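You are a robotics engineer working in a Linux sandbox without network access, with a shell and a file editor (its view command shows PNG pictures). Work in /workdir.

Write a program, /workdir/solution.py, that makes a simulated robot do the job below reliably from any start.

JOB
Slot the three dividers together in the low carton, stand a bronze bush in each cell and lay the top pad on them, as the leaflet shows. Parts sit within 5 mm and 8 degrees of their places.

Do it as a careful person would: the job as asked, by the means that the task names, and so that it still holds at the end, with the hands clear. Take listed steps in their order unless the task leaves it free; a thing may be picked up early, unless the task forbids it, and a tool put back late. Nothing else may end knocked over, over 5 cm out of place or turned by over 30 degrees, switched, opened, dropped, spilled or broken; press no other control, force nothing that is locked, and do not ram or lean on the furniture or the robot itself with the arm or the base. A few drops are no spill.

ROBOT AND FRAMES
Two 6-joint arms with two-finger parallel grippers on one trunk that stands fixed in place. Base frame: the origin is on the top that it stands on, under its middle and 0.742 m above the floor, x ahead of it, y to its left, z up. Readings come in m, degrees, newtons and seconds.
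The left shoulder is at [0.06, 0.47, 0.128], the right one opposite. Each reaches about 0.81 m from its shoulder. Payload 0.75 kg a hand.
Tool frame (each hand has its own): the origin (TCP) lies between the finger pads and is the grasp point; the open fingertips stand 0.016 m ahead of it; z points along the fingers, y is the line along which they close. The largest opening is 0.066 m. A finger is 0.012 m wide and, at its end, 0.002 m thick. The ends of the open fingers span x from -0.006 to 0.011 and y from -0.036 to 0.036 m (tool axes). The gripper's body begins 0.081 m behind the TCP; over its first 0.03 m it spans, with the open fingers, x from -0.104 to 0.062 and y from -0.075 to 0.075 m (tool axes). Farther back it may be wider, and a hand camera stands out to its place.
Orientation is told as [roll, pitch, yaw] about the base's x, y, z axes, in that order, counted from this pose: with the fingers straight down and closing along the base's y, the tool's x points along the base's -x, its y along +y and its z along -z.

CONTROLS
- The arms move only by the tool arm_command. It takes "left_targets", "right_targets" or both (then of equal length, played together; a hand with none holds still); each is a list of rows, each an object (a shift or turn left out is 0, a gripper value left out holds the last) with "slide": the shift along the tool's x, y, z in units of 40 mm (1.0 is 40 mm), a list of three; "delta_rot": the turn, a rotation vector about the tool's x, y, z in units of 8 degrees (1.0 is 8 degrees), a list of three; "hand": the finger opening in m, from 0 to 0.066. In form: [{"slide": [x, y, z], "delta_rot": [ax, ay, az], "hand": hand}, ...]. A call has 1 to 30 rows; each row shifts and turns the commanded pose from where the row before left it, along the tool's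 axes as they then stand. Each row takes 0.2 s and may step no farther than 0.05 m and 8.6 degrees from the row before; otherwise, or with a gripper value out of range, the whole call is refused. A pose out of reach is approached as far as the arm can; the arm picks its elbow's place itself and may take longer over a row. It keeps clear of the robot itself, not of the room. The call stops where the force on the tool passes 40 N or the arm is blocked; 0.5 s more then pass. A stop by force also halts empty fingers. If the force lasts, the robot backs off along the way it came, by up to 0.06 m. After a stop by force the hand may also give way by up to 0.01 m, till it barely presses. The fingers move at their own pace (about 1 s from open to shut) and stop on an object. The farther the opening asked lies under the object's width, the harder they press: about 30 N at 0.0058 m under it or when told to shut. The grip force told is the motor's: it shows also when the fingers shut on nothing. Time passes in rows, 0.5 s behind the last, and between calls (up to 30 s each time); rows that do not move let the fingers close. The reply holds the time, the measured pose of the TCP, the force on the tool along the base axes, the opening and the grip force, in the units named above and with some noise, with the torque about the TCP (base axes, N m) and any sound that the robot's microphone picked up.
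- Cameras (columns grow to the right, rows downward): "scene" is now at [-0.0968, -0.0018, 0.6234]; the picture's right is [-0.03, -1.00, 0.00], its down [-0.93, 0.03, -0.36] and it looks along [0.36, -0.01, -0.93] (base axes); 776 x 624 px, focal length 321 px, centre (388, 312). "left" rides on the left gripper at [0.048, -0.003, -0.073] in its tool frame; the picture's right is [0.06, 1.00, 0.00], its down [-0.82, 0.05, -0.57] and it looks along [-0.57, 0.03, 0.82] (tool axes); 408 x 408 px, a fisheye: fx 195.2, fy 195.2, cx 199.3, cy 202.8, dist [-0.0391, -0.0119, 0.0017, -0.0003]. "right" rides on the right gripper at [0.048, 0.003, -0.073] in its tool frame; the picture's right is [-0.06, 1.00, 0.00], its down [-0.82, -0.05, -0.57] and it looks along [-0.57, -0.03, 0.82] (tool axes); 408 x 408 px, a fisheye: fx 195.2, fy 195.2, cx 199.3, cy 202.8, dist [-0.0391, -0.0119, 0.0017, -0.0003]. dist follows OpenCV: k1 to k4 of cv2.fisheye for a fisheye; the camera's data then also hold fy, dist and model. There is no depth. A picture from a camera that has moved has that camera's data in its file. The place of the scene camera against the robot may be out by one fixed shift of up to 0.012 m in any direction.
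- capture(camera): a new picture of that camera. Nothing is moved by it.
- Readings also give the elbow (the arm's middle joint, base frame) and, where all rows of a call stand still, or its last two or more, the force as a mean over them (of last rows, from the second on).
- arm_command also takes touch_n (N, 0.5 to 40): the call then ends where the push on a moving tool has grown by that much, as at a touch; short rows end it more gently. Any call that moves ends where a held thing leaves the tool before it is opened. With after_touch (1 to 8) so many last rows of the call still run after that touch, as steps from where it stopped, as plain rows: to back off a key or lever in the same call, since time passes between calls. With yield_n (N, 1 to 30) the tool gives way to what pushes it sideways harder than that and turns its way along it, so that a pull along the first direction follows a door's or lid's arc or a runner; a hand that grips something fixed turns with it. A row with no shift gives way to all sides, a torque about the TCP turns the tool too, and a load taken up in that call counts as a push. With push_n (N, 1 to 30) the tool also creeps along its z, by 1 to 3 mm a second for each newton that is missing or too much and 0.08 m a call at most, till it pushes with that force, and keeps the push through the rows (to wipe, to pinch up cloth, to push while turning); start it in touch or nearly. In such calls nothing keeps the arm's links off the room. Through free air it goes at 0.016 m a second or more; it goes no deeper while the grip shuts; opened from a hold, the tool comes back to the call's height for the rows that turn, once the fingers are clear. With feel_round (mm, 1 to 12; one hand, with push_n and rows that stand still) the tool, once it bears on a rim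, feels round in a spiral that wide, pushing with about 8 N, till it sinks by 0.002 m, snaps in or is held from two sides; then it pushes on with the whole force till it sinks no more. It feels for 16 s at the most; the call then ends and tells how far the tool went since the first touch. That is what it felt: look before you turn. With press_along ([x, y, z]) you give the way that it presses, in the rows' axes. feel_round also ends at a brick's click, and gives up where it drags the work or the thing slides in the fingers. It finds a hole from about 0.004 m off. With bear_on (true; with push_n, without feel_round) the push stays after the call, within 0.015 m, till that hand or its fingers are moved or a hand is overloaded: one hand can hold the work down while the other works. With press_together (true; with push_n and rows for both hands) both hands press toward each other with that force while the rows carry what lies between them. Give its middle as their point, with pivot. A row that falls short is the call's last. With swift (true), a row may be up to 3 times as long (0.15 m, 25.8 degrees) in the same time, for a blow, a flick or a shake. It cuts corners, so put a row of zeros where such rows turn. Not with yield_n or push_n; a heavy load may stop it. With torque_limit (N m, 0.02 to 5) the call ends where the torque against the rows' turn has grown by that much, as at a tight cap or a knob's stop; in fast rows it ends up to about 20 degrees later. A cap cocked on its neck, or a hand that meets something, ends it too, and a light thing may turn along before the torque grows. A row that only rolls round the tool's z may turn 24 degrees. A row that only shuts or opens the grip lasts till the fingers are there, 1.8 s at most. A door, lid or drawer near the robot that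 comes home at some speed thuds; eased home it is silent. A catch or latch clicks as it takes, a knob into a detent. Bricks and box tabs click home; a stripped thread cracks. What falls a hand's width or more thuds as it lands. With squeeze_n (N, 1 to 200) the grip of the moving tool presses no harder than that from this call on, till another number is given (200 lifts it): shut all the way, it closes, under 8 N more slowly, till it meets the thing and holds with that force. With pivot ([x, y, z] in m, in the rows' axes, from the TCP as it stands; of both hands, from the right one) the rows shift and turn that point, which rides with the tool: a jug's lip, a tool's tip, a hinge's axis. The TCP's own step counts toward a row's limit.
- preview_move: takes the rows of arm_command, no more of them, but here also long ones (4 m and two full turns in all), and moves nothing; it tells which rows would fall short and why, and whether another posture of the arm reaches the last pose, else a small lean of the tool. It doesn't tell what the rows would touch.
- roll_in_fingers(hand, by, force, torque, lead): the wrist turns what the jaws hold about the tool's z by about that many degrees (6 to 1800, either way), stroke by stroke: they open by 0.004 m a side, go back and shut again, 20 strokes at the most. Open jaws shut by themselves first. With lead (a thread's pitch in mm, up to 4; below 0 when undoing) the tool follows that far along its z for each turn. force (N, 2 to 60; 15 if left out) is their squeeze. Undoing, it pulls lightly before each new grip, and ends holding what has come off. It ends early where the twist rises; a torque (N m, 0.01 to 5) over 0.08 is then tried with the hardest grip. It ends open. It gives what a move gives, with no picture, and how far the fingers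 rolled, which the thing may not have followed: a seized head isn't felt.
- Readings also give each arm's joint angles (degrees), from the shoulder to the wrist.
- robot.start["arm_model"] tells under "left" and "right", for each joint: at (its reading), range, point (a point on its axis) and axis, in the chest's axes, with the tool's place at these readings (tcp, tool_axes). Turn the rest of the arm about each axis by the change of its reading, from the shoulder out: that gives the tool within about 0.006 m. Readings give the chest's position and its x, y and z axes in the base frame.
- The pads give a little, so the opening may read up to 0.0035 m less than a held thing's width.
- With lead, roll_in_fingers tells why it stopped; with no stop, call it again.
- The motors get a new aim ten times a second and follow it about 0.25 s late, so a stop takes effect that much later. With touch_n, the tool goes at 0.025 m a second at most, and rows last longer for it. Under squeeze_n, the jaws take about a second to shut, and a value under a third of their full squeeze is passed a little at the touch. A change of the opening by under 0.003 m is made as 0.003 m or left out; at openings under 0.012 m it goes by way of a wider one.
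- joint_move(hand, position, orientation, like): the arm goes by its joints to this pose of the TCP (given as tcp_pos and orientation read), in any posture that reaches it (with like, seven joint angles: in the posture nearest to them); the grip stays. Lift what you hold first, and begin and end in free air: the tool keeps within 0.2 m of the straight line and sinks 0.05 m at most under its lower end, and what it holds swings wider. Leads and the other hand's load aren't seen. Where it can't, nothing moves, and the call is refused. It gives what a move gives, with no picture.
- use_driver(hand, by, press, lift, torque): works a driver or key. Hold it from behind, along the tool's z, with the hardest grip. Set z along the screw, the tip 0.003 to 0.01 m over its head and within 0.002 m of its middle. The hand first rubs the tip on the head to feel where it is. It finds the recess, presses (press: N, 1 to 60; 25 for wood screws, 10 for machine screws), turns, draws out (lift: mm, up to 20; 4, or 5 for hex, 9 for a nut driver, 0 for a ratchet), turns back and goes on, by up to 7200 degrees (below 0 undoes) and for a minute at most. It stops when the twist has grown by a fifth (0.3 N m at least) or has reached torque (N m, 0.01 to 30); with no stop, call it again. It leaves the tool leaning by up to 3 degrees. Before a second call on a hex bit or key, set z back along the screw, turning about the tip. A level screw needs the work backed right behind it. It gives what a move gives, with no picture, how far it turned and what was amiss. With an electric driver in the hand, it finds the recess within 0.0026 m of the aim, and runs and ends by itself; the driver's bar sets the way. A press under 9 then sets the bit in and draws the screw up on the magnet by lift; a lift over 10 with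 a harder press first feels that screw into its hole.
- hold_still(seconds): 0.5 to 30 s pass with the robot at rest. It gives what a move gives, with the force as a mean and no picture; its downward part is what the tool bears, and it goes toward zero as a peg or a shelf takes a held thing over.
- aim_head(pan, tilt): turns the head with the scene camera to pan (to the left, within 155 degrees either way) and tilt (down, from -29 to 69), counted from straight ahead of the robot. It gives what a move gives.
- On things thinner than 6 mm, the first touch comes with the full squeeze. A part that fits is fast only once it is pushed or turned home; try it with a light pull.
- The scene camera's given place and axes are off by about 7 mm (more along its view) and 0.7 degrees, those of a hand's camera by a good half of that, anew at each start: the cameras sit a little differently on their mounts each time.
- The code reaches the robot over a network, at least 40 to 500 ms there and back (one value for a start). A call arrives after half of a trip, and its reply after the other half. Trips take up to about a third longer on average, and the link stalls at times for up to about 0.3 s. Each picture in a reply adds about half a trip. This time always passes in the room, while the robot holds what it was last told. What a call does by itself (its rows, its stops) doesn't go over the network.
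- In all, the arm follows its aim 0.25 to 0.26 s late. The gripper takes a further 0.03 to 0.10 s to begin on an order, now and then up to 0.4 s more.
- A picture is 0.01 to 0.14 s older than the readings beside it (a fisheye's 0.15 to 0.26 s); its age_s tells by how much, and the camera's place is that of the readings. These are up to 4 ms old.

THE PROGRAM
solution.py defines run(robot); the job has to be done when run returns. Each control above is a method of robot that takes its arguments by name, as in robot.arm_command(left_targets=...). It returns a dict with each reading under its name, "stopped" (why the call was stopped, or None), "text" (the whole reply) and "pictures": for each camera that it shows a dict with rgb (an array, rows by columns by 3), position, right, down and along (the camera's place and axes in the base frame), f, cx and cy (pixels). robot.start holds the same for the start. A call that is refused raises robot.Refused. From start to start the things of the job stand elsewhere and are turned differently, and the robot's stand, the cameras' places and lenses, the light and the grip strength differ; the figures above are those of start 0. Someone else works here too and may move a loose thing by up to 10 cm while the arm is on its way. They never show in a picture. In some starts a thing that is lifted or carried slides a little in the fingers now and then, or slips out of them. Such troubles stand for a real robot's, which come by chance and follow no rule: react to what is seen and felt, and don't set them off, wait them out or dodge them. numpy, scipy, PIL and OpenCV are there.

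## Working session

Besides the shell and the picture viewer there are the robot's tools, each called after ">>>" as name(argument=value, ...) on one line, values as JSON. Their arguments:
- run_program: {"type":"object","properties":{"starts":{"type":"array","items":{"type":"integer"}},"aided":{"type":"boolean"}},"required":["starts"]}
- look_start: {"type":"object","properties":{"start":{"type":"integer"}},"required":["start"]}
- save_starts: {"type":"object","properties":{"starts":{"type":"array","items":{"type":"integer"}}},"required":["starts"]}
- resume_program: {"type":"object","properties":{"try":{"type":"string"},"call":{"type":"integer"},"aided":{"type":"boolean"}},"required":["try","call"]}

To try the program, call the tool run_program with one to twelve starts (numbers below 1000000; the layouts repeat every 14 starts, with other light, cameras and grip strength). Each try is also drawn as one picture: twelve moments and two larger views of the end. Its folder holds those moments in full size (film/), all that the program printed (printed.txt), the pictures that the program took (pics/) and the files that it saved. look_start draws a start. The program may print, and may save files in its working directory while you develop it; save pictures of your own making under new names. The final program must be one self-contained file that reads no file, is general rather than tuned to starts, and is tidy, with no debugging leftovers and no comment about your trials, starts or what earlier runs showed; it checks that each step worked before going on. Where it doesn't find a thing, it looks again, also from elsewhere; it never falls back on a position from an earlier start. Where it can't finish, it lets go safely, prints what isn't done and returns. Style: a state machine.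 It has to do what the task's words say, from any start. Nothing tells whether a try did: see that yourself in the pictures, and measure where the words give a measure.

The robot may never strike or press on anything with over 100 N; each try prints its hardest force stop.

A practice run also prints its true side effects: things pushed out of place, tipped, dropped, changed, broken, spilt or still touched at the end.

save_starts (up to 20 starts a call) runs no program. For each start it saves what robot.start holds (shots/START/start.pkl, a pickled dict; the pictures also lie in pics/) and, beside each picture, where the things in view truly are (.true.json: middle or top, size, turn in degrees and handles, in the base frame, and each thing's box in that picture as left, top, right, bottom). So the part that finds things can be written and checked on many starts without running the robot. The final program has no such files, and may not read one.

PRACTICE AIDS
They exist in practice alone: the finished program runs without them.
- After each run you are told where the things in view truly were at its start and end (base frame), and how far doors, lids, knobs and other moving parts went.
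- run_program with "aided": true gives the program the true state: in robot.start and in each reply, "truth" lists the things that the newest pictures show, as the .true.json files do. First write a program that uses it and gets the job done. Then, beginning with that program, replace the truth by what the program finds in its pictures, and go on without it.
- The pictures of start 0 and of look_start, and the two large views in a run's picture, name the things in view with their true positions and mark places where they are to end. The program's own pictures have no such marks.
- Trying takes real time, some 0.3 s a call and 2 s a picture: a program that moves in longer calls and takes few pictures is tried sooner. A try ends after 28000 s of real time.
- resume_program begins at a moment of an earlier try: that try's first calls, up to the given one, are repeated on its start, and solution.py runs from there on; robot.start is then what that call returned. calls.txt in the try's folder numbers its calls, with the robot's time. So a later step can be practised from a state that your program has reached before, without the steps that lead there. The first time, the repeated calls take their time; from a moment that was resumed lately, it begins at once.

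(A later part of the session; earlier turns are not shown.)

```bash
cd /workdir && cat src/a_geom.py src/b_kin.py src/c_pic.py src/d_shapes.py src/e_fit.py
```

```text
import itertools
import math

import cv2
import numpy as np
from scipy import ndimage, optimize
from scipy.spatial.transform import Rotation

# --------------------------------------------------------------------------
# Rigid motions (poses are 4 x 4 matrices; metres and radians throughout)
# --------------------------------------------------------------------------

MM = 0.001
DEG = math.pi / 180
X, Y, Z = np.eye(3)
FINGERS_DOWN = np.diag([-1.0, 1.0, -1.0])


def unit(v):
    v = np.asarray(v, float)
    return v / (np.linalg.norm(v, axis=-1, keepdims=True) + 1e-12)


def norm(v):
    return float(np.linalg.norm(v))


def rot(vector):
    return cv2.Rodrigues(np.asarray(vector, float).copy())[0]


def rotvec(matrix):
    return Rotation.from_matrix(matrix[:3, :3]).as_rotvec()


def pose(position=(0, 0, 0), rotation=None):
    T = np.eye(4)
    T[:3, 3] = position
    if rotation is not None:
        T[:3, :3] = rotation
    return T


def inv(T):
    return pose(-T[:3, :3].T @ T[:3, 3], T[:3, :3].T)


def apply(T, points):
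    return np.asarray(points, float) @ T[:3, :3].T + T[:3, 3]


def nudge(T, d):
    """T shifted by d[:3] and turned by d[3:], both in its own axes."""
    return T @ pose(d[:3], rot(d[3:6]))


def offset(A, B):
    """The nudge that takes pose A to pose B."""
    D = inv(A) @ B
    return np.r_[D[:3, 3], rotvec(D)]


def shifted(T, v):
    """T shifted by v in the axes that it is given in."""
    return pose(T[:3, 3] + v, T[:3, :3])


def flat_pose(x, y, z, yaw):
    return pose((x, y, z), rot(Z * yaw))


def heading(v):
    return math.atan2(v[1], v[0])


def wrap(angle, period=2 * math.pi):
    return (angle + period / 2) % period - period / 2


def swing(a, b):
    """The least rotation that turns direction a into direction b."""
    axis = np.cross(a, b)
    return rot(unit(axis) * math.atan2(norm(axis), float(np.dot(a, b))))


# --------------------------------------------------------------------------
# Arm kinematics: waist, shoulder, elbow, forearm roll, wrist bend, wrist roll
# --------------------------------------------------------------------------

SIDES = ("left", "right")
SHOULDER = {"left": np.array([0.06, 0.47, 0.1281]), "right": np.array([0.06, -0.47, 0.1281])}
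JOINT_SIGN = {"left": np.array([-1, 1, 1, -1, 1, -1]), "right": np.ones(6)}
UPPER_ARM = np.array([0.05955, 0.0, 0.3])
FOREARM = 0.3
HAND_LENGTH = 0.1997
STRETCH = 0.601
JOINT_LOW = np.array([-173, -102, 2, -173, 8, -173]) * DEG
JOINT_HIGH = np.array([173, 69, 177, 173, 125, 173]) * DEG
FLANGE_TO_TOOL = np.array([[0.0, 0, 1], [0, 1, 0], [-1, 0, 0]])


def chain(side, q):
    """The tool's pose, and a point and the axis of each joint."""
    waist = rot(Z * q[0])
    elbow = SHOULDER[side] + waist @ rot(Y * q[1]) @ UPPER_ARM
    forearm = waist @ rot(Y * (q[1] + q[2] - math.pi / 2))
    wrist = elbow + forearm[:, 0] * FOREARM
    rolled = forearm @ rot(X * q[3])
    R = rolled @ rot(Y * q[4]) @ rot(X * q[5]) @ FLANGE_TO_TOOL
    points = np.array([SHOULDER[side], SHOULDER[side], elbow, wrist, wrist, wrist])
    axes = np.array([Z, waist[:, 1], waist[:, 1], forearm[:, 0], rolled[:, 1], R[:, 2]])
    return pose(wrist + R[:, 2] * HAND_LENGTH, R), points, axes


def forward(side, q):
    return chain(side, q)[0]


def jacobian(side, q):
    """The tool's shift and turn, in its own axes, for a turn of each joint."""
    T, points, axes = chain(side, q)
    R = T[:3, :3]
    return np.r_[(np.cross(axes, T[:3, 3] - points) @ R).T, (axes @ R).T]


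def weight_torques(side, q):
    """The torque that the arm's own weight puts on each joint."""
    T, points, axes = chain(side, q)
    torques = np.zeros(6)
    for centre, mass, joints in ((0.35 * points[1] + 0.65 * points[2], 0.8, 2),
                                 ((points[2] + points[3]) / 2, 0.75, 3), (apply(T, (-0.012, 0, -0.11)), 0.8, 6)):
        torques[:joints] += (np.cross(centre - points[:joints], -9.8 * mass * Z) * axes[:joints]).sum(1)
    return torques


def posture(side, T):
    """The joint angles for the tool pose T, or None.  At full stretch the tool may lean a little."""
    for _ in range(40):
        w = T[:3, 3] - T[:3, 2] * HAND_LENGTH - SHOULDER[side]
        if not STRETCH < norm(w) < STRETCH + 0.03:
            break
        T = pose(T[:3, 3], rot(unit(np.cross(T[:3, 2], w)) * 0.2 * DEG) @ T[:3, :3])
    reach, upper = norm(w), norm(UPPER_ARM)
    if not 0.05 < reach <= STRETCH:
        return None
    spread = math.acos((upper ** 2 + reach ** 2 - FOREARM ** 2) / (2 * upper * reach))
    bend = math.acos((reach ** 2 - upper ** 2 - FOREARM ** 2) / (2 * upper * FOREARM))
    crank = math.atan2(UPPER_ARM[0], UPPER_ARM[2])
    arm = [heading(w), math.acos(w[2] / reach) - spread - crank, bend + crank]
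    forearm = rot(Z * arm[0]) @ rot(Y * (arm[1] + arm[2] - math.pi / 2))
    M = forearm.T @ T[:3, :3] @ FLANGE_TO_TOOL.T
    q = np.array(arm + [math.atan2(M[1, 0], -M[2, 0]), math.acos(np.clip(M[0, 0], -1, 1)),
                        math.atan2(M[0, 1], M[0, 2])])
    return q if joint_room(q) > 0 else None


def joint_room(q):
    """How far the nearest joint is from the end of its range."""
    return min(np.min(q - JOINT_LOW), np.min(JOINT_HIGH - q))

# --------------------------------------------------------------------------
# Pictures and the edges in them
# --------------------------------------------------------------------------


def warmth(colour):
    """About -0.25 on the table, 0 on grey, 0.3 on card and 0.6 on bronze."""
    return (colour[..., 0] - colour[..., 2]) / (colour[..., 0] + colour[..., 2] + 10.0)


def is_warm(colour):
    return np.clip((warmth(colour) + 0.02) / 0.16, 0, 1)


def blueness(colour):
    """About zero on card and bronze however they are lit, and high on the table."""
    return colour[..., 2] - 0.6 * colour[..., 0]


class Picture:
    def __init__(self, data):
        self.rgb = cv2.GaussianBlur(np.asarray(data["rgb"], np.float32), (0, 0), 0.6)
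        self.focal = np.array([data["f"], data.get("fy", data["f"])])
        self.centre = np.array([data["cx"], data["cy"]], float)
        self.dist = data.get("dist")
        u, _, vt = np.linalg.svd(np.c_[data["right"], data["down"], data["along"]])
        self.told_pose = pose(data["position"], u @ vt)
        rows, columns = self.rgb.shape[:2]
        self.usable = np.zeros((rows, columns), np.uint8)
        if self.dist is None:
            self.usable[3:-3, 3:-3] = 1
        else:
            cv2.circle(self.usable, (int(data["cx"]), int(data["cy"])), int(0.47 * rows), 1, -1)

    def _bend(self, angle):
        k, a2 = self.dist, angle * angle
        return 1 + a2 * (k[0] + a2 * (k[1] + a2 * (k[2] + a2 * k[3])))

    def project(self, P):
        """Pixels of points in the camera's frame."""
        if self.dist is None:
            scale = 1 / np.maximum(P[..., 2], 1e-3)
        else:
            r = np.hypot(P[..., 0], P[..., 1]) + 1e-12
            angle = np.minimum(np.arctan2(r, P[..., 2]), 1.6)
            scale = angle * self._bend(angle) / r
        return P[..., :2] * scale[..., None] * self.focal + self.centre

    def rays(self, uv):
        """Unit directions of pixels in the camera's frame."""
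        xy = (np.asarray(uv, float) - self.centre) / self.focal
        if self.dist is None:
            return unit(np.concatenate([xy, np.ones_like(xy[..., :1])], -1))
        bent = np.minimum(np.linalg.norm(xy, axis=-1, keepdims=True), 1.3)
        angle = bent
        for _ in range(8):
            angle = bent / self._bend(angle)
        return np.concatenate([unit(xy) * np.sin(angle), np.cos(angle)], -1)

    def slope(self, P, normals):
        """How far each point's pixel moves along its normal for a shift of the point."""
        uv = self.project(P)
        return np.stack([((self.project(P + 1e-5 * e) - uv) * normals).sum(-1) / 1e-5
                         for e in (X, Y, Z)], -1)

    def across(self, P, tangents):
        """The pixels of edge points and the edge's normals in the picture."""
        uv = self.project(P)
        along = unit(self.project(P + 1e-4 * tangents) - uv)
        return uv, np.c_[-along[:, 1], along[:, 0]]

    def sample(self, uv, image=None):
        image = self.rgb if image is None else image
        grid = np.asarray(uv, np.float32).reshape(len(uv), -1, 2)
        values = cv2.remap(image, grid, None, cv2.INTER_LINEAR, borderMode=cv2.BORDER_CONSTANT)
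        return values.reshape(uv.shape[:-1] + image.shape[2:])

    def shows(self, uv):
        rows, columns = self.usable.shape
        return self.usable[np.clip(np.rint(uv[..., 1]), 0, rows - 1).astype(int),
                           np.clip(np.rint(uv[..., 0]), 0, columns - 1).astype(int)] > 0

    def profiles(self, uv, normals, reach):
        """The colours along each normal, every half pixel, a little farther than reach both ways."""
        s = np.arange(-reach - 2.5, reach + 2.6, 0.5)
        line = uv[:, None] + s[None, :, None] * normals[:, None]
        along = np.c_[normals[:, 1], -normals[:, 0]][:, None]
        colour = np.mean([self.sample(line + k * along) for k in (-2.4, -1.2, 0, 1.2, 2.4)], 0)
        return Profiles(ndimage.gaussian_filter1d(colour, 0.8, axis=1, mode="nearest"), s)


class Profiles:
    def __init__(self, colour, places):
        self.places = places[5:-5]
        self.behind, self.ahead = colour[:, 1:-9], colour[:, 9:-1]
        self.change = colour[:, 5:-3] - colour[:, 3:-5]
        self.level = colour[:, 5:-5].mean(-1) + 40

    def steps(self, rise, liking):
        """The best peaks of rise along each profile: their offsets in pixels and their weights."""
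        before, peak, after = rise[:, :-2], rise[:, 1:-1], rise[:, 2:]
        place = self.places + 0.25 * np.clip((after - before) / np.maximum(2 * peak - before - after, 1e-6), -1, 1)
        contrast = (np.maximum(peak, 0) / self.level) ** 2
        weight = (peak >= before) * (peak > after) * liking * contrast / (contrast + 0.05 ** 2)
        best = np.argsort(-weight, axis=1)[:, :3]
        return np.take_along_axis(place, best, 1), np.take_along_axis(weight, best, 1)


def assign(offsets, weights, moved, blur):
    """For edge points that have moved so far: the way left to their steps, and the trust in it."""
    miss = offsets - moved[:, None]
    w = weights * np.exp(-0.5 * (miss / blur) ** 2)
    total = w.sum(1)
    return (w * miss).sum(1) / (total + 1e-9), total / (total + 0.25)


# --------------------------------------------------------------------------
# Shapes of the things.  Flat things: origin under the middle, x lengthwise.
# A bush: origin in the middle, z along its axis.
# --------------------------------------------------------------------------

CARD = 4 * MM
CARTON_FLOOR = 6 * MM
CARTON_HEIGHT = 64 * MM
DIVIDER_HEIGHT = 48 * MM
LONG_LENGTH = 109 * MM
SHORT_LENGTH = 71 * MM
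SLOT_X = 19 * MM
CELLS = [np.array([x, y]) * MM for x in (0, -38.6, 38.6) for y in (-19.6, 19.6)]
BUSH_RADIUS = 15 * MM
BORE_RADIUS = 11.15 * MM
BUSH_LENGTH = 50 * MM
HOLDER_FLOOR = 12 * MM
HOLDER_PITCH = 40 * MM
TAB_TOP = 26 * MM
FAR = 9.0


def block(length, width, low, high, x=0.0, y=0.0):
    """The two extreme corners of a box that is given in millimetres."""
    return np.array([[x - length / 2, y - width / 2, low], [x + length / 2, y + width / 2, high]]) * MM


def block_corners(box):
    return np.array(list(itertools.product(*box.T)))


def block_edges(box):
    corners = block_corners(box)
    return [(corners[i], corners[i | bit]) for i in range(8) for bit in (1, 2, 4) if not i & bit]


class Blocks:
    """A thing made of boxes."""

    def __init__(self, boxes, edges=None):
        self.boxes = np.array(boxes)
        self.hulls = [block_corners(box) for box in boxes]
        points, tangents = [], []
        for a, b in edges or [edge for box in boxes for edge in block_edges(box)]:
            count = max(1, round(norm(b - a) / (3.5 * MM)))
            points += [a + (b - a) * (k + 0.5) / count for k in range(count)]
            tangents += [unit(b - a)] * count
        self.points, self.tangents = np.array(points), np.array(tangents)

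    def outline(self, eye):
        return self.points, self.tangents

    def hit(self, eye, directions):
        """Where rays from the eye meet the thing: their lengths and the surface's normals."""
        boxes = self.boxes + np.array([[0.02 * MM], [-0.02 * MM]])
        d = np.where(np.abs(directions) < 1e-9, 1e-9, directions)[:, None]
        a, b = (boxes[:, 0] - eye) / d, (boxes[:, 1] - eye) / d
        enter, leave = np.minimum(a, b), np.maximum(a, b).min(-1)
        length = enter.max(-1)
        length[(length > leave) | (length < 0)] = FAR
        rays, first = np.arange(len(d)), length.argmin(1)
        return length[rays, first], -np.eye(3)[enter[rays, first].argmax(-1)] * np.sign(d[:, 0])


class Tube:
    """A bush."""

    boxes = np.array([block(30, 30, -25, 25)])
    hulls = [np.array([rot(Z * k * math.pi / 8) @ (15, 0, z) for k in range(16) for z in (-25, 25)]) * MM]

    def outline(self, eye):
        points, tangents = [], []
        for radius, count in ((BUSH_RADIUS, 32), (BORE_RADIUS, 24)):
            a = np.arange(count) * 2 * math.pi / count
            for z in (-BUSH_LENGTH / 2, BUSH_LENGTH / 2):
                points.append(np.c_[radius * np.cos(a), radius * np.sin(a), np.full(count, z)])
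                tangents.append(np.c_[-np.sin(a), np.cos(a), np.zeros(count)])
        spread = math.acos(min(1.0, BUSH_RADIUS / (norm(eye[:2]) + 1e-9)))
        for a in (heading(eye) - spread, heading(eye) + spread):
            points.append(BUSH_RADIUS * rot(Z * a)[:, 0] + np.linspace(-23, 23, 17)[:, None] * MM * Z)
            tangents.append(np.tile(Z, (17, 1)))
        return np.vstack(points), np.vstack(tangents)

    def hit(self, eye, directions):
        half, outer, inner = BUSH_LENGTH / 2 - 0.02 * MM, BUSH_RADIUS - 0.05 * MM, BORE_RADIUS + 0.05 * MM
        d = np.where(np.abs(directions) < 1e-9, 1e-9, directions)
        length, normals = np.full(len(d), FAR), np.zeros_like(d)
        a, b = (d[:, :2] ** 2).sum(1), d[:, :2] @ eye[:2]
        for radius, sign in ((outer, -1), (inner, 1)):
            root = b * b - a * (eye[:2] @ eye[:2] - radius ** 2)
            t = (sign * np.sqrt(np.maximum(root, 0)) - b) / a
            at = eye + t[:, None] * d
            met = (root > 0) & (t > 0) & (t < length) & (np.abs(at[:, 2]) < half)
            length[met], normals[met] = t[met], -sign * unit(at[met] * (1, 1, 0))
        t = (math.copysign(half, eye[2]) - eye[2]) / d[:, 2]
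        r = np.linalg.norm(eye[:2] + t[:, None] * d[:, :2], axis=1)
        met = (t > 0) & (t < length) & (r < outer) & (r > inner)
        length[met], normals[met] = t[met], Z * np.sign(eye[2])
        return length, normals


class Group:
    """Several shapes at fixed poses to one another: [(shape, pose)]."""

    def __init__(self, parts):
        self.parts = parts
        self.hulls = [apply(T, hull) for shape, T in parts for hull in shape.hulls]

    def outline(self, eye):
        each = [(shape.outline(apply(inv(T), eye)), T) for shape, T in self.parts]
        return (np.vstack([apply(T, points) for (points, _), T in each]),
                np.vstack([tangents @ T[:3, :3].T for (_, tangents), T in each]))

    def hit(self, eye, directions):
        return cast([(shape, shifted(T, -eye)) for shape, T in self.parts], directions)[:2]


def cast(things, directions):
    """Ray lengths, surface normals and the index of the thing met, among [(shape, pose)]."""
    length, normals = np.full(len(directions), FAR), np.zeros_like(directions)
    which = np.full(len(directions), -1)
    for index, (shape, T) in enumerate(things):
        t, n = shape.hit(inv(T)[:3, 3], directions @ T[:3, :3])
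        nearer = t < length
        length[nearer], normals[nearer], which[nearer] = t[nearer], n[nearer] @ T[:3, :3].T, index
    return length, normals, which


def slotted_divider(length, slots, up):
    """A divider with flared slots that open upward or downward."""
    rim, mouth = (48, 43) if up else (0, 5)
    profile = [(-length / 2, 48 - rim), (-length / 2, rim)]
    for x in slots:
        profile += [(x - 5, rim), (x - 2.5, mouth), (x - 2.5, 24), (x + 2.5, 24), (x + 2.5, mouth), (x + 5, rim)]
    profile += [(length / 2, rim), (length / 2, 48 - rim)]
    faces = [np.array([(x, y, z) for x, z in profile]) * MM for y in (-2, 2)]
    edges = list(zip(*faces)) + [(face[k - 1], face[k]) for face in faces for k in range(len(face))]
    boxes = [block(length, 4, *sorted((48 - rim, 24)))]
    for gap, levels in ((2.5, (24, mouth)), (5, (mouth, rim))):
        cuts = [-length / 2] + [x + s * gap for x in slots for s in (-1, 1)] + [length / 2]
        boxes += [block(b - a, 4, *sorted(levels), x=(a + b) / 2) for a, b in zip(cuts[::2], cuts[1::2])]
    return Blocks(boxes, edges)


CARTON = Blocks([block(119, 81, 0, 6)]
                + [block(119, 3, 0, 64, y=y) for y in (-39, 39)]
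                + [block(3, 81, 0, 64, x=x) for x in (-58, 58)],
                block_edges(block(119, 81, 0, 64)) + block_edges(block(112.7, 74.5, 6, 64)))
BATTENS = Blocks([block(90, 8, 0, 17, y=y) for y in (-46, 46)]
                 + [block(8, 51, 0, 17, x=x) for x in (-65.5, 65.5)])
HOLDER = Blocks([block(120, 120, 0, 12)]
                + [block(111, 5.2, 12, 24, y=y + s * 5.3) for y in (-40, 0, 40) for s in (-1, 1)])
LONG_DIVIDER = slotted_divider(109, (-19, 19), up=True)
SHORT_DIVIDER = slotted_divider(71, (0,), up=False)
PAD = Blocks([block(107, 69, 0, 4), block(30, 4, 4, 26)])
BUSH = Tube()
LEAFLET = Blocks([block(8, 424, -2, 282, x=-3)])
LEAFLET_AND_STAND = block(130, 430, -40, 290, x=-62)

# --------------------------------------------------------------------------
# Fitting shapes to pictures
# --------------------------------------------------------------------------

# One finger in the tool's frame, its y counted from its pad.
FINGER_OUTLINE = np.array([[18.0, 22.5, -30], [9.2, 0.72, 16.55], [9.2, 0, 16.55],
                           [-0.8, -0.05, 16.55], [-25.0, 6.63, -50]]) * MM
FINGER_HULLS = [np.r_[FINGER_OUTLINE, np.array([[18, 4, -30], [-30, 8, -64]]) * MM],
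                block_corners(np.array([[-28, 6, -72], [27, 29, -33]]) * MM)]


def finger(points, width, sign):
    return (points + Y * width / 2) * (1, sign, 1)


def hide_fingers(picture, mount, width):
    hidden = np.zeros_like(picture.usable)
    for sign in (-1, 1):
        for hull in FINGER_HULLS:
            points = np.r_[hull, [(a + b) / 2 for a, b in itertools.combinations(hull, 2)]]
            uv = picture.project(apply(inv(mount), finger(points, width, sign)))
            cv2.fillConvexPoly(hidden, cv2.convexHull(np.rint(uv).astype(np.int32)), 1)
    picture.usable[cv2.dilate(hidden, np.ones((7, 7), np.uint8)) > 0] = 0


def hide_balls(picture, spheres):
    for sphere in spheres[unit(spheres[:, :3])[:, 2] > 0.3]:
        radius = picture.focal[0] * sphere[3] / (sphere[2] if picture.dist is None else norm(sphere[:3]))
        cv2.circle(picture.usable, np.rint(picture.project(sphere[:3])).astype(int).tolist(), int(radius) + 2, 0, -1)


def in_line(a, b):
    """Whether things at these two places in a camera's frame may overlap in its picture."""
    return norm(unit(a) - unit(b)) < 0.09 / norm(a) + 0.09 / norm(b)


def locate_camera_on_hand(mount, shots):
    """The camera's true pose on the tool, from pictures of the fingers: [(picture, opening)]."""
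    def outline(width):
        points, tangents = [], []
        for sign in (1, -1):
            corners = finger(FINGER_OUTLINE, width, sign)
            for k, spots in ((0, np.linspace(0.2, 0.93, 14)), (2, np.linspace(0.25, 0.75, 5)),
                             (3, np.linspace(0.04, 0.95, 22))):
                edge = corners[k + 1] - corners[k]
                points.append(corners[k] + spots[:, None] * edge)
                tangents.append(np.tile(unit(edge) * sign, (len(spots), 1)))
        return apply(inv(mount), np.vstack(points)), np.vstack(tangents) @ mount[:3, :3]

    shifts = np.array(list(itertools.product(np.arange(-12, 12.1, 1.2), repeat=3))) * MM
    score = 0
    for picture, width in shots:
        points, tangents = outline(width)
        normals = picture.across(points, tangents)[1]
        uv = picture.project(points[None] - shifts[:, None])
        grey = np.log(picture.rgb.mean(-1) + 5)
        for k in (1.5, 3):
            step = picture.sample(uv + k * normals, grey) - picture.sample(uv - k * normals, grey)
            score = score + np.clip(step, -0.6, 0.6).sum(1)
    first = mount = mount @ pose(shifts[np.argmax(score)])
    prior = weights_for(4 * MM, 0.2 * DEG)
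    for reach, blur in ((6, 2.5), (4, 1.5), (3, 0.8), (3, 0.6)):
        H, g, trusts = prior.copy(), prior @ offset(mount, first), []
        for picture, width in shots:
            points, tangents = outline(width)
            uv, normals = picture.across(points, tangents)
            seen = picture.profiles(uv, normals, reach)
            dark, light = seen.behind.mean(-1), seen.ahead.mean(-1)
            steps = seen.steps(seen.change.sum(-1), np.clip(5 * (light - dark) / (light + dark + 10), 0, 1) ** 2)
            miss, trust = assign(*steps, np.zeros(len(uv)), blur)
            slope = picture.slope(points, normals)
            J = -np.c_[slope, np.cross(points, slope)] / EDGE_NOISE
            H, g = H + (J.T * trust) @ J, g + (J.T * trust) @ miss / EDGE_NOISE
            trusts.append(trust.mean())
        mount = nudge(mount, np.linalg.solve(H, g))
    return mount, min(trusts)


EDGE_NOISE = 0.9


def weights_for(shift, turn):
    """The information matrix of a pose whose shifts and turns are uncertain by so much."""
    return np.diag(1 / np.r_[np.ones(3) * shift, np.ones(3) * turn] ** 2)


def carried_over(T):
    """The matrix that turns a nudge of a frame into the nudge of a body at pose T in it."""
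    R = T[:3, :3].T
    return np.block([[R, R @ np.cross(np.eye(3), T[:3, 3]).T], [np.zeros((3, 3)), R]])


class Sight:
    """A picture, the pose of its camera, and the bodies [(shape, pose)] that are known to be there."""

    def __init__(self, picture, camera, bodies):
        self.picture, self.eye, self.to_camera = picture, camera[:3, 3], inv(camera)
        self.bodies = [(shape, self.to_camera @ T) for shape, T in bodies]


class Outline:
    """The edges of a shape at pose T that show in a sight, and what they should look like."""

    def __init__(self, sight, shape, T):
        self.sight, picture, up, T = sight, sight.picture, sight.to_camera[:3, 2], sight.to_camera @ T
        things = [(shape, T)] + [(body, U) for body, U in sight.bodies if in_line(T[:3, 3], U[:3, 3])]
        points, tangents = shape.outline(inv(T)[:3, 3])
        P, tangents = apply(T, points), tangents @ T[:3, :3].T
        uv, normals = picture.across(P, tangents)
        distance = np.linalg.norm(P, axis=1)
        spacing = np.linalg.norm(picture.project(P + 3.5 * MM * tangents) - uv, axis=1)
        keep = picture.shows(uv) & (cast(things, unit(P))[0] > distance - 0.7 * MM) & (spacing > 0.6)
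        r0, r1 = picture.rays(uv - 1.2 * normals), picture.rays(uv + 1.2 * normals)
        (d0, n0, w0), (d1, n1, w1) = cast(things, r0), cast(things, r1)
        keep &= ~(((w0 > 0) & (d0 < distance - 8 * MM)) | ((w1 > 0) & (d1 < distance - 8 * MM)))
        keep &= (np.abs(d0 - d1) > 3 * MM) | ((n0 * n1).sum(1) < 0.9)
        crease = np.maximum(d0, d1) < distance + 2 * MM
        crease &= ((n1 - n0) * (r1 * d1[:, None] - r0 * d0[:, None])).sum(1) < 0
        # Of two edges that fall together in the picture, only the nearer one counts.
        kept = np.flatnonzero(keep)
        apart, n = uv[kept, None] - uv[None, kept], normals[kept]
        beside = (np.abs(n @ n.T) > 0.95) & (np.abs((apart * n[None]).sum(-1)) < 2.2)
        beside &= np.abs(apart[..., 0] * n[:, 1] - apart[..., 1] * n[:, 0]) < 0.6 * spacing[kept]
        keep[kept[(beside & (distance[kept, None] > distance[kept] + 8 * MM)).any(1)]] = False
        self.points, self.uv, self.normals = points[keep], uv[keep], normals[keep]
        self.crease = crease[keep]
        self.share = np.minimum(1.5, spacing[keep] / 5) * np.where(self.crease, 0.3, 1)
        self.warmer = ((w1 >= 0).astype(float) - (w0 >= 0))[keep]
        self.brighter = ((n1 @ up > 0.7).astype(float) - (n0 @ up > 0.7))[keep] * (self.warmer == 0)

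    def steps(self, reach, creases):
        """The steps in the picture that each point may belong to: offsets and weights."""
        seen = self.sight.picture.profiles(self.uv, self.normals, reach)
        warmer, brighter = self.warmer[:, None], self.brighter[:, None]
        behind, ahead = is_warm(seen.behind), is_warm(seen.ahead)
        rim = np.clip((warmth(seen.ahead) - warmth(seen.behind)) * warmer / 0.15, 0, 1)
        rim *= np.maximum(np.where(warmer > 0, ahead, behind), 0.3)
        light = np.sign(seen.change[:, 1:-1].sum(-1)) * brighter
        inner = np.where(warmer != 0, 0.15, 0.6 + 0.35 * light) * np.minimum(behind, ahead)
        inner += 0.1 * (warmer == 0) * np.maximum(behind, ahead)
        offsets, weights = map(np.hstack, zip(seen.steps(-1.6 * warmer * blueness(seen.change), rim),
                                              seen.steps(np.linalg.norm(seen.change, axis=-1), inner)))
        return offsets, weights * (creases | ~self.crease[:, None])

    def pull(self, T, steps, blur):
        """For the shape at pose T: the information in the steps, their pull on it, and each point's trust."""
        picture, T = self.sight.picture, self.sight.to_camera @ T
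        P = apply(T, self.points)
        miss, trust = assign(*steps, ((picture.project(P) - self.uv) * self.normals).sum(1), blur)
        slope = picture.slope(P, self.normals) @ T[:3, :3]
        J = np.c_[slope, np.cross(self.points, slope)]
        weighted = J.T * trust * self.share / max(EDGE_NOISE, blur) ** 2
        return weighted @ J, weighted @ miss, trust


class Fit:
    """A shape's pose, what the pictures tell of it, what part of its edges they show, and of how many."""

    def __init__(self, T, information, support, count):
        self.pose, self.information, self.support, self.count = T, information, support, count


ROUGH_ROUNDS, FINE_ROUNDS = ((7, 2.5), (4, 1.4), (3, 0.8)), ((3, 0.7), (3, 0.6))


def refine(sights, shape, T, guess, prior, rounds):
    """Draws the shape's edges on to those in the pictures, held toward the guess by the prior."""
    for reach, blur in rounds:
        outlines = [outline for outline in (Outline(sight, shape, T) for sight in sights) if len(outline.uv) > 4]
        if not outlines:
            return Fit(T, np.zeros((6, 6)), 0.0, 0.0)
        steps = [outline.steps(reach, creases=blur <= 1) for outline in outlines]
        for _ in range(4):
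            H, g, trusts = zip(*(outline.pull(T, found, blur) for outline, found in zip(outlines, steps)))
            T = nudge(T, np.linalg.solve(sum(H) + prior, sum(g) + prior @ offset(T, guess)))
    share = np.concatenate([outline.share for outline in outlines])
    return Fit(T, sum(H), float(np.concatenate(trusts) @ share / share.sum()) / 0.8, share.sum())


def likely_poses(sight, shape, guess, spread, count):
    """A few distinct poses about the guess whose outlines lie well on the picture."""
    picture, outline = sight.picture, Outline(sight, shape, guess)
    if len(outline.uv) < 5:
        return []
    pick = slice(None, None, max(1, len(outline.uv) // 110))
    points, normals, share = outline.points[pick], outline.normals[pick], outline.share[pick]
    warmer, brighter = outline.warmer[pick], outline.brighter[pick]
    draws = np.random.default_rng(0).normal(size=(3000, 6))
    nudges = 1.2 * draws @ np.linalg.cholesky(spread).T
    moved = nudges[:, None, :3] + points @ Rotation.from_rotvec(-nudges[:, 3:]).as_matrix()
    uv = picture.project(apply(sight.to_camera @ guess, moved))
    if np.std(uv, axis=0).mean() < 1.2:
        return []
    maps = cv2.GaussianBlur(np.dstack([is_warm(picture.rgb), np.log(picture.rgb.mean(-1) + 30)]), (0, 0), 1.2)
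    behind, ahead = picture.sample(uv - 2.5 * normals, maps), picture.sample(uv + 2.5 * normals, maps)
    light = np.clip((ahead[..., 1] - behind[..., 1]) / 0.25, -1, 1)
    inner = (0.3 * np.abs(light) + 0.25 * light * brighter + 0.2) * np.minimum(behind[..., 0], ahead[..., 0])
    merit = np.where(warmer != 0, (ahead[..., 0] - behind[..., 0]) * warmer, inner)
    score = np.where(picture.shows(uv), merit, 0.15) @ share / share.sum() - 0.003 * (draws ** 2).sum(1)
    chosen = []
    for k in np.argsort(-score)[:80]:
        if len(chosen) < count and all(np.abs(uv[k] - uv[j]).mean() > 1.5 for j in chosen):
            chosen.append(k)
    return [nudge(guess, nudges[k]) for k in chosen]


def fit_shape(sight, shape, guess, spread):
    """The best fit of a shape about a guess with the covariance spread."""
    prior = np.linalg.inv(spread)

    def merit(fit):
        d = offset(guess, fit.pose)
        return (fit.support - 0.3) * fit.count / (usual + 1) - 0.003 * d @ prior @ d

    fits = [refine([sight], shape, T, guess, prior, ROUGH_ROUNDS)
            for T in [guess] + likely_poses(sight, shape, guess, spread, 5)]
    usual = np.median([fit.count for fit in fits])
    return refine([sight], shape, max(fits, key=merit).pose, guess, prior, FINE_ROUNDS)
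```

```bash
cd /workdir && cat src/f_clear.py src/g_find.py src/h_frames.py src/i_arm.py
```

```text
# --------------------------------------------------------------------------
# Clearance between an arm (as balls) and its surroundings (as boxes)
# --------------------------------------------------------------------------


def balls(start, end, count):
    """Balls (x, y, z, radius) along a line that is given in millimetres."""
    return np.linspace(start, end, count) * MM


FINGER_BALLS = np.vstack([balls((7.5, 1, 15, 1.7), (12, 8, -10, 6), 6), balls((1, 1, 15, 1.7), (-5, 8, -10, 6), 6),
                          balls((9, 13, -22, 9), (8, 20, -68, 16), 4), balls((-6, 13, -22, 9), (-14, 20, -68, 16), 4)])
HAND_BALLS = np.vstack([balls((14, -58, -97, 18), (14, 58, -97, 18), 7), balls((-14, -58, -97, 18), (-14, 58, -97, 18), 7),
                        balls((49, 0, -75, 16), (35, 0, -98, 15), 3), balls((-42, 0, -115, 24), (-82, 0, -112, 30), 3),
                        balls((0, 0, -130, 36), (0, 0, -200, 36), 4)])
ROBOT_BOXES = ([(block(100, 42, -20, 70), flat_pose(0, 0, 0, k * math.pi / 4)) for k in range(4)]
               + [(block(60, 66, 0, 620), pose(0.05 * Z, rot(-Y * lean * DEG))) for lean in (20, 32)]
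               + [(block(140, 96, -20, 75, x=-115), pose(SHOULDER[side] * (1, 1, 0))) for side in SIDES])
ARM_BASES = np.array([(*SHOULDER[side][:2], 0.035, 0.103) for side in SIDES])
RAISED = np.array([0, -21, 107, 0, 94, 0]) * DEG
DRAWN_IN = np.array([0, -50, 125, 0, 85, 0]) * DEG
REARED = np.array([0, -10, 75, 0, 94, 0]) * DEG
JOINT_PACE = np.array([4, 4, 5, 6, 6, 7]) * DEG


def carried(T, spheres):
    return np.c_[apply(T, spheres[:, :3]), spheres[:, 3]]


def finger_balls(width):
    return np.vstack([np.c_[finger(FINGER_BALLS[:, :3], width, sign), FINGER_BALLS[:, 3]] for sign in (-1, 1)])


def link_balls(side, q):
    """Eight balls along the upper arm and eight along the forearm."""
    shoulder, elbow, wrist = chain(side, q)[1][1:4]
    return np.r_[np.linspace(np.r_[shoulder, 0.055], np.r_[elbow, 0.04], 8),
                 np.linspace(np.r_[elbow, 0.05], np.r_[wrist, 0.028], 8)]


def box_gap(spheres, corners, poses):
    local = (spheres[None, :, :3] - poses[:, None, :3, 3]) @ poses[:, :3, :3]
    beyond = np.maximum(corners[:, None, 0] - local, local - corners[:, None, 1])
    distance = np.linalg.norm(np.maximum(beyond, 0), axis=-1) + np.minimum(beyond.max(-1), 0)
    return (distance - spheres[:, 3]).min()


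def ball_gap(a, b):
    return (np.linalg.norm(a[:, None, :3] - b[:, :3], axis=-1) - a[:, None, 3] - b[:, 3]).min()


class Room:
    """What one arm has to keep clear of: boxes [(corners, pose)], the other arm, and itself."""

    def __init__(self, arm, boxes, other_arm, load):
        self.arm, self.other_arm, self.load = arm, other_arm, load
        self.corners, self.poses = (np.array(column) for column in zip(*boxes))

    def gap(self, q, width, loaded=False):
        """The least gap at these joint angles; all but the fingers count as larger than they are."""
        T, links = self.arm.pose_at(q), link_balls(self.arm.side, q)
        body, fingers = carried(T, HAND_BALLS), carried(T, finger_balls(width))
        moving = np.r_[fingers, np.r_[body, links[3:]] + (0, 0, 0, 5 * MM)]
        if loaded:
            moving = np.r_[moving, carried(T, self.load)]
        return min(box_gap(moving, self.corners, self.poses), ball_gap(moving, self.other_arm) - 0.02,
                   ball_gap(np.r_[fingers, body], ARM_BASES), ball_gap(np.r_[fingers, body[:-4]], links[:-1]))

    def routes(self, start, goal, width):
        """Free ways from start to goal, as lists of joint angles, the least arched first."""
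        least = min(15 * MM, self.gap(start, width, True) - 3 * MM, self.gap(goal, width, True) - 3 * MM)
        arches = ((0.1, 3), (0.25, 3), (0.5, 3), (0.5, 8), (0.8, 4), (1, 12))
        for (arch, steepness), toward in [((0, 1), RAISED), *itertools.product(arches, (RAISED, DRAWN_IN, REARED))]:
            t = np.linspace(0, 1, 200)[:, None]
            line = start + t * (goal - start)
            line += arch * np.minimum(1, steepness * np.minimum(t, 1 - t)) * (toward - line) * (0, 1, 1, 0, 1, 0)
            way = np.r_[0, np.cumsum(np.abs(np.diff(line, axis=0) / JOINT_PACE).max(1))]
            stops = np.interp(eased(math.ceil(1.4 * way[-1]) + 1) * way[-1], way, np.arange(len(way)))
            path = list(line[np.rint(stops).astype(int)])
            if all(self.gap(q, width, True) >= least for q in path):
                yield path


def eased(count):
    """Fractions of a way that start and end gently."""
    return (1 - np.cos(np.arange(1, count + 1) * math.pi / count)) / 2


# --------------------------------------------------------------------------
# Searching a picture for things on the table
# --------------------------------------------------------------------------

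WORK_AREA = np.array([[-0.3, -0.56], [0.5, 0.56]])
LEAFLET_WIDTH, LEAFLET_LENGTH = 0.42, 0.28
LEAFLET_LEAN = pose((0, 0, 0.03), rot(-Y * 35 * DEG))


def on_level(picture, camera, uv, height):
    """Where the rays of pixels meet a level plane."""
    rays = picture.rays(uv) @ camera[:3, :3].T
    return camera[:3, 3] + rays * (height - camera[2, 3]) / np.minimum(rays[..., 2:], -0.05)


def silhouette(picture, shape, T):
    """The pixels that a shape at pose T in the camera's frame covers."""
    mask = np.zeros_like(picture.usable)
    for hull in shape.hulls:
        P = apply(T, hull)
        if P[:, 2].min() > 0.01:
            cv2.fillConvexPoly(mask, cv2.convexHull(np.rint(picture.project(P)).astype(np.int32)), 1)
    return mask


def grown(mask, pixels):
    return cv2.dilate(mask, cv2.getStructuringElement(cv2.MORPH_ELLIPSE, (2 * pixels + 1,) * 2))


def matches(picture, camera, evidence, shape, stances):
    """For each patch of the evidence, how well and where each stance of a shape covers it."""
    height = apply(stances[0], np.vstack(shape.hulls))[:, 2].mean()
    padded, found = np.pad(evidence, 160), []
    _, _, stats, centres = cv2.connectedComponentsWithStats((evidence > 0.5).astype(np.uint8))
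    for (left, top, width, rows, area), centre in zip(stats[1:], centres[1:]):
        spot = on_level(picture, camera, centre, height)
        if area < 60 or np.any(spot[:2] < WORK_AREA[0]) or np.any(spot[:2] > WORK_AREA[1]):
            continue
        for stance in stances:
            T = shifted(stance, spot * (1, 1, 0))
            inside = silhouette(picture, shape, inv(camera) @ T)
            x, y, w, h = cv2.boundingRect(inside)
            inside = np.pad(inside[y:y + h, x:x + w], 4)
            if not 30 < inside.sum() < 2.5 * area:
                break
            ring = grown(inside, 4) - inside
            kernel = (inside / inside.sum() - ring / ring.sum()).astype(np.float32)
            mx, my = min(150, max(w - width, 0) + 8), min(150, max(h - rows, 0) + 8)
            window = padded[top + 160 - my:top + rows + 160 + my, left + 160 - mx:left + width + 160 + mx]
            _, score, _, corner = cv2.minMaxLoc(cv2.matchTemplate(window, kernel, cv2.TM_CCORR))
            moved = np.add(corner, (left - mx + 4 - x, top - my + 4 - y))
            found.append((score, shifted(T, on_level(picture, camera, centre + moved, height) - spot)))
    return sorted(found, key=lambda match: -match[0])


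def distinct(found, count):
    """The best few of the matches that differ from one another."""
    chosen = []
    for cover, T in found:
        if len(chosen) == count or cover < max(0.4, found[0][0] - 0.15):
            break
        if all(norm(offset(T, U)[:3]) > 15 * MM or norm(offset(T, U)[3:]) > 25 * DEG for _, U in chosen):
            chosen.append((cover, T))
    return chosen


def find_leaflet(picture, camera, height):
    """The pose of the leaflet's sheet (origin amid its foot, x out of its face), or None."""
    pale, tone = picture.rgb.min(-1), warmth(picture.rgb)
    paper = (pale > 0.72 * np.percentile(pale, 99)) & (np.abs(tone) < 0.1)
    evidence = (paper + 0.7 * (tone > 0.12) - 1.0 * (tone < -0.11)).astype(np.float32) * picture.usable
    sheet = [(0, u, v) for u in np.linspace(-0.48, 0.48, 13) for v in np.linspace(0.03, 0.97, 9)]
    around = ([(0, u, -0.03) for u in np.linspace(-0.5, 0.5, 20)]
              + [(0, u, v) for u in (-0.52, 0.52) for v in np.linspace(0, 1, 14)])
    points = apply(LEAFLET_LEAN, np.array(sheet + around) * (1, LEAFLET_WIDTH, LEAFLET_LENGTH))
    signs = np.r_[np.ones(len(sheet)), -np.ones(len(around))]

    def misfit(place, blurred):
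        uv = picture.project(apply(inv(camera) @ flat_pose(place[0], place[1], height, place[2]), points))
        return -picture.sample(uv, blurred) @ signs / len(sheet)

    coarse, fine = (cv2.GaussianBlur(evidence, (0, 0), blur) for blur in (12, 3))
    places = [(x, y, heading((-x, -y)) + turn) for x in np.arange(-0.39, 0.7, 0.06)
              for y in np.arange(-0.57, 0.6, 0.06) for turn in np.arange(-1.2, 1.3, 0.3)]
    results = []
    for place in sorted(places, key=lambda place: misfit(place, coarse))[:12]:
        for blurred in (coarse, fine):
            options = {"initial_simplex": place + np.r_[np.zeros((1, 3)), np.diag([0.03, 0.03, 0.15])]}
            place = optimize.minimize(misfit, place, (blurred,), "Nelder-Mead", options=options).x
        results.append((misfit(place, fine), *place))
    cost, x, y, yaw = min(results)
    return flat_pose(x, y, height, yaw) @ LEAFLET_LEAN if cost < -0.3 else None


# --------------------------------------------------------------------------
# What is believed: frames whose errors share one Kalman filter
# --------------------------------------------------------------------------


def doubt(shift, turn):
    """Six standard deviations from shifts in millimetres and turns in degrees (one or three each)."""
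    return np.r_[np.ones(3) * shift * MM, np.ones(3) * turn * DEG]


class Filter:
    def __init__(self):
        self.frames, self.P = [], np.zeros((0, 0))

    def enrol(self, frame, deviations):
        slot = slice(len(self.P), len(self.P) + len(deviations))
        self.frames.append(frame)
        self.P = np.pad(self.P, (0, len(deviations)))
        self.P[slot, slot] = np.diag(np.square(deviations))
        return slot

    def fade(self, slot, keep, covariance):
        self.P[slot] *= keep
        self.P[:, slot] *= keep
        self.P[slot, slot] += covariance

    def correct(self, H, spread, shift, information):
        """Takes in that a pose with the slope H and the covariance spread was found shifted."""
        prior = np.linalg.inv(spread)
        gain = self.P @ H.T @ prior
        self.P -= gain @ (spread - np.linalg.inv(prior + information)) @ gain.T
        self.P = (self.P + self.P.T) / 2
        for frame in self.frames:
            frame.absorb(gain[frame.slot] @ shift)


class Frame:
    """A roughly known pose in a parent frame, or in the base frame."""

    def __init__(self, errors, deviations, parent=None, local=None):
        self.errors, self.slot = errors, errors.enrol(self, deviations)
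        self.parent, self.local = parent, np.eye(4) if local is None else local

    @property
    def pose(self):
        return self.parent.pose @ self.local if self.parent else self.local

    def slope(self):
        """How the pose is nudged by each of the filter's errors."""
        J = carried_over(self.local) @ self.parent.slope() if self.parent else np.zeros((6, len(self.errors.P)))
        J[:, self.slot] = np.eye(6)
        return J

    def absorb(self, change):
        self.local = nudge(self.local, change)


class Thing(Frame):
    """A thing of the job.  Its parent is what bears it, and None while it is lost."""

    def __init__(self, errors, name, shape):
        super().__init__(errors, np.zeros(6))
        self.name, self.shape = name, shape

    def play(self, deviations):
        """The covariance of such shifts and turns in the parent's axes; a held thing turns about the grip."""
        A = carried_over(self.local if isinstance(self.parent, Arm) else pose(rotation=self.local[:3, :3]))
        return A * np.square(deviations) @ A.T

    def put(self, parent, local, deviations):
        self.parent, self.local = parent, local
        self.errors.fade(self.slot, 0, self.play(deviations))

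    def loosen(self, deviations):
        self.errors.fade(self.slot, 1, self.play(deviations))


# --------------------------------------------------------------------------
# An arm: where it truly is, and how to bring it somewhere despite soft, sticking joints
# --------------------------------------------------------------------------

FULLY_OPEN = 0.066
ZEROS, SAG, BASE, TOOL, STRAY = slice(0, 6), 6, slice(7, 13), slice(13, 19), slice(19, 25)
STRAY_DOUBT = doubt(0.45, (0.22, 0.22, 0.12))
ARM_DOUBT = np.r_[np.array([1.0, 1.3, 1.3, 2.5, 2.5, 2.5]) * DEG, 0.15 * DEG,
                  doubt((8, 6, 4), (0.3, 0.3, 0.01)), doubt((0.4, 0.4, 0.8), 0.3), STRAY_DOUBT]
STICKING = np.array([0.27, 0.15, 0.45, 0.14, 0.1, 0.29]) * DEG
STICKING_BY_LOAD = np.array([0, 0.075, 0, 0, 0, 0]) * DEG
DROOP = np.array([0, 0.165, 0.165, 0.8, 0.5, 0]) * DEG


class Hindered(Exception):
    """A step could not be done as planned."""


def row(step):
    return {"slide": (step[:3] / 0.04).tolist(), "delta_rot": (step[3:] / (8 * DEG)).tolist()}


class Arm(Frame):
    def __init__(self, errors, side, call, start):
        super().__init__(errors, ARM_DOUBT)
        self.side, self.call = side, call
        self.faults = np.zeros(len(ARM_DOUBT))
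        self.faults[SAG], self.faults[TOOL][2] = -0.3 * DEG, -3.4 * MM
        self.home = RAISED + np.eye(6)[0] * JOINT_SIGN[side] * 12 * DEG
        self.q, self.width = self.home, FULLY_OPEN
        self.read(start)
        self.aim, self.trim, self.aim_known = forward(side, self.q), np.zeros(6), False
        mount = inv(self.aim) @ Picture(start["pictures"][side]).told_pose
        self.camera = Frame(errors, np.zeros(6), self, mount)

    def read(self, reply):
        q = np.delete(reply[f"{self.side}_joint angles"], 2) * DEG * JOINT_SIGN[self.side]
        turn = Rotation.from_euler("xyz", reply[f"{self.side}_orientation"], degrees=True).as_matrix()
        told = pose(reply[f"{self.side}_tcp_pos"], turn @ FINGERS_DOWN)
        J, W = jacobian(self.side, q), weights_for(0.1 * MM, 0.05 * DEG)
        q += np.linalg.solve(J.T @ W @ J + np.eye(6) / (0.08 * DEG) ** 2,
                             J.T @ W @ offset(forward(self.side, q), told))
        keep = math.exp(-norm(q - self.q) / (50 * DEG))
        self.faults[STRAY] *= keep
        self.errors.fade(slice(self.slot.stop - 6, self.slot.stop), keep, np.diag(STRAY_DOUBT ** 2) * (1 - keep ** 2))
        self.q, self.width = q, reply[f"{self.side}_grip_width"]

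    def _true_joints(self, q):
        return q + self.faults[ZEROS] + np.eye(6)[2] * self.faults[SAG] * weight_torques(self.side, q)

    def pose_at(self, q):
        shoulder = pose(SHOULDER[self.side])
        T = nudge(forward(self.side, self._true_joints(q)), self.faults[TOOL] + self.faults[STRAY])
        return nudge(shoulder, self.faults[BASE]) @ inv(shoulder) @ T

    @property
    def pose(self):
        return self.pose_at(self.q)

    def slope(self):
        joints = jacobian(self.side, self._true_joints(self.q))
        J = np.zeros((6, len(self.errors.P)))
        J[:, self.slot] = np.c_[joints, joints[:, 2] * weight_torques(self.side, self.q)[2],
                                carried_over(shifted(self.pose, -SHOULDER[self.side])), np.eye(6), np.eye(6)]
        return J

    def absorb(self, change):
        self.faults += change

    def balls(self):
        return np.r_[carried(self.pose, np.r_[finger_balls(self.width), HAND_BALLS]), link_balls(self.side, self.q)]

    def joints_for(self, T):
        """The joint readings at which the tool truly has the pose T, or None."""
        shoulder = pose(SHOULDER[self.side])
        tool = nudge(np.eye(4), self.faults[TOOL] + self.faults[STRAY])
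        true = posture(self.side, shoulder @ inv(nudge(shoulder, self.faults[BASE])) @ T @ inv(tool))
        if true is None:
            return None
        q = true
        for _ in range(2):
            q = q + true - self._true_joints(q)
        return q if joint_room(q) > 0 else None

    def _send(self, rows):
        for first in range(0, len(rows), 30):
            reply = self.call("arm_command", **{f"{self.side}_targets": rows[first:first + 30]})
            if reply["stopped"] or "out of reach" in reply["text"]:
                self.aim, self.aim_known = forward(self.side, self._lifted(self.q)), False
                raise Hindered(f"the {self.side} arm did not get there: {reply['stopped'] or 'out of reach'}")

    def _lifted(self, q):
        return q - DROOP * weight_torques(self.side, q)

    def can_follow(self, path):
        """Asks the robot whether it would get through these joint angles."""
        aims = [self.aim] + [forward(self.side, q) for q in path[::-math.ceil(len(path) / 30)][::-1]]
        rows = [row(offset(a, b)) for a, b in zip(aims, aims[1:])]
        return "would fall short" not in self.call("preview_move", **{f"{self.side}_targets": rows})["text"]

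    def follow(self, path):
        """Goes through joint angles, each joint led by what it takes to move it."""
        rows, anchor, sense = [], self.q, np.zeros(6)
        self.trim *= math.exp(-norm(path[-1] - self.q) / (40 * DEG))
        for q in path:
            anchor = np.clip(anchor, q - 0.15 * DEG, q + 0.15 * DEG)
            sense = (q - anchor) / (0.15 * DEG)
            lead = sense * (STICKING + STICKING_BY_LOAD * np.abs(weight_torques(self.side, q)))
            aim = forward(self.side, self._lifted(q) + self.trim + lead)
            whole = offset(self.aim, aim)
            for left in range(max(1, math.ceil(norm(whole[:3]) / 0.045), math.ceil(norm(whole[3:]) / (8 * DEG))), 0, -1):
                step = offset(self.aim, aim) / left
                rows.append(row(step))
                self.aim = nudge(self.aim, step)
        self._send(rows)
        self._learn(path[-1], sense)

    def _learn(self, goal, sense):
        self.trim += 0.3 * np.abs(sense) * np.clip(goal - self.q, -0.5 * DEG, 0.5 * DEG)
        self.trim = np.clip(self.trim, -0.8 * DEG, 0.8 * DEG)

    def glide(self, T, pace=10 * MM):
        """Goes straight to the tool pose T, by about so much a row."""
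        start = self.pose
        whole = offset(start, T)
        count = max(1, math.ceil(norm(whole[:3]) / pace), math.ceil(norm(whole[3:]) / (4 * DEG)))
        path = [self.joints_for(nudge(start, whole * part)) for part in eased(count)]
        if any(q is None for q in path):
            raise Hindered(f"the {self.side} arm cannot reach there")
        self.follow(path)

    def rise(self, height):
        """Goes straight up, slowly at first."""
        start = self.pose
        self.glide(shifted(start, Z * min(height, 20 * MM)), 4 * MM)
        if height > 20 * MM:
            self.glide(shifted(start, Z * height))

    def miss(self, T, point):
        """How far a point of the tool is from where it is at the pose T."""
        return apply(self.pose, point) - apply(T, point)

    def settle(self, T, point=(0, 0, 0), sideways=1.2 * MM, height=1.5 * MM, turn=1.2 * DEG):
        """Corrects the pose until a point of the tool is close enough to its place."""
        for attempt in range(9):
            miss, ease = self.miss(T, point), 1 + 0.12 * attempt
            if (norm(miss[:2]) < sideways * ease and abs(miss[2]) < height * ease
                    and norm(offset(self.pose, T)[3:]) < turn * ease ** 2):
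                return True
            self.glide(T, 5 * MM)
        return False

    def grip(self, width):
        if abs(width - self.width) > 1 * MM:
            self._send([{"hand": float(width)}] + [row(np.zeros(6))] * 3)

    def renew_aim(self):
        """Makes the commanded pose known again; the hand has to be in free air."""
        q = self._lifted(self.q)
        T = forward(self.side, q)
        turn = Rotation.from_matrix(T[:3, :3] @ FINGERS_DOWN).as_euler("xyz", degrees=True)
        self.call("joint_move", hand=self.side, position=T[:3, 3].tolist(), orientation=turn.tolist(),
                  like=np.insert(q * JOINT_SIGN[self.side] / DEG, 2, 0).tolist())
        self.aim, self.trim, self.aim_known = T, np.zeros(6), True
```

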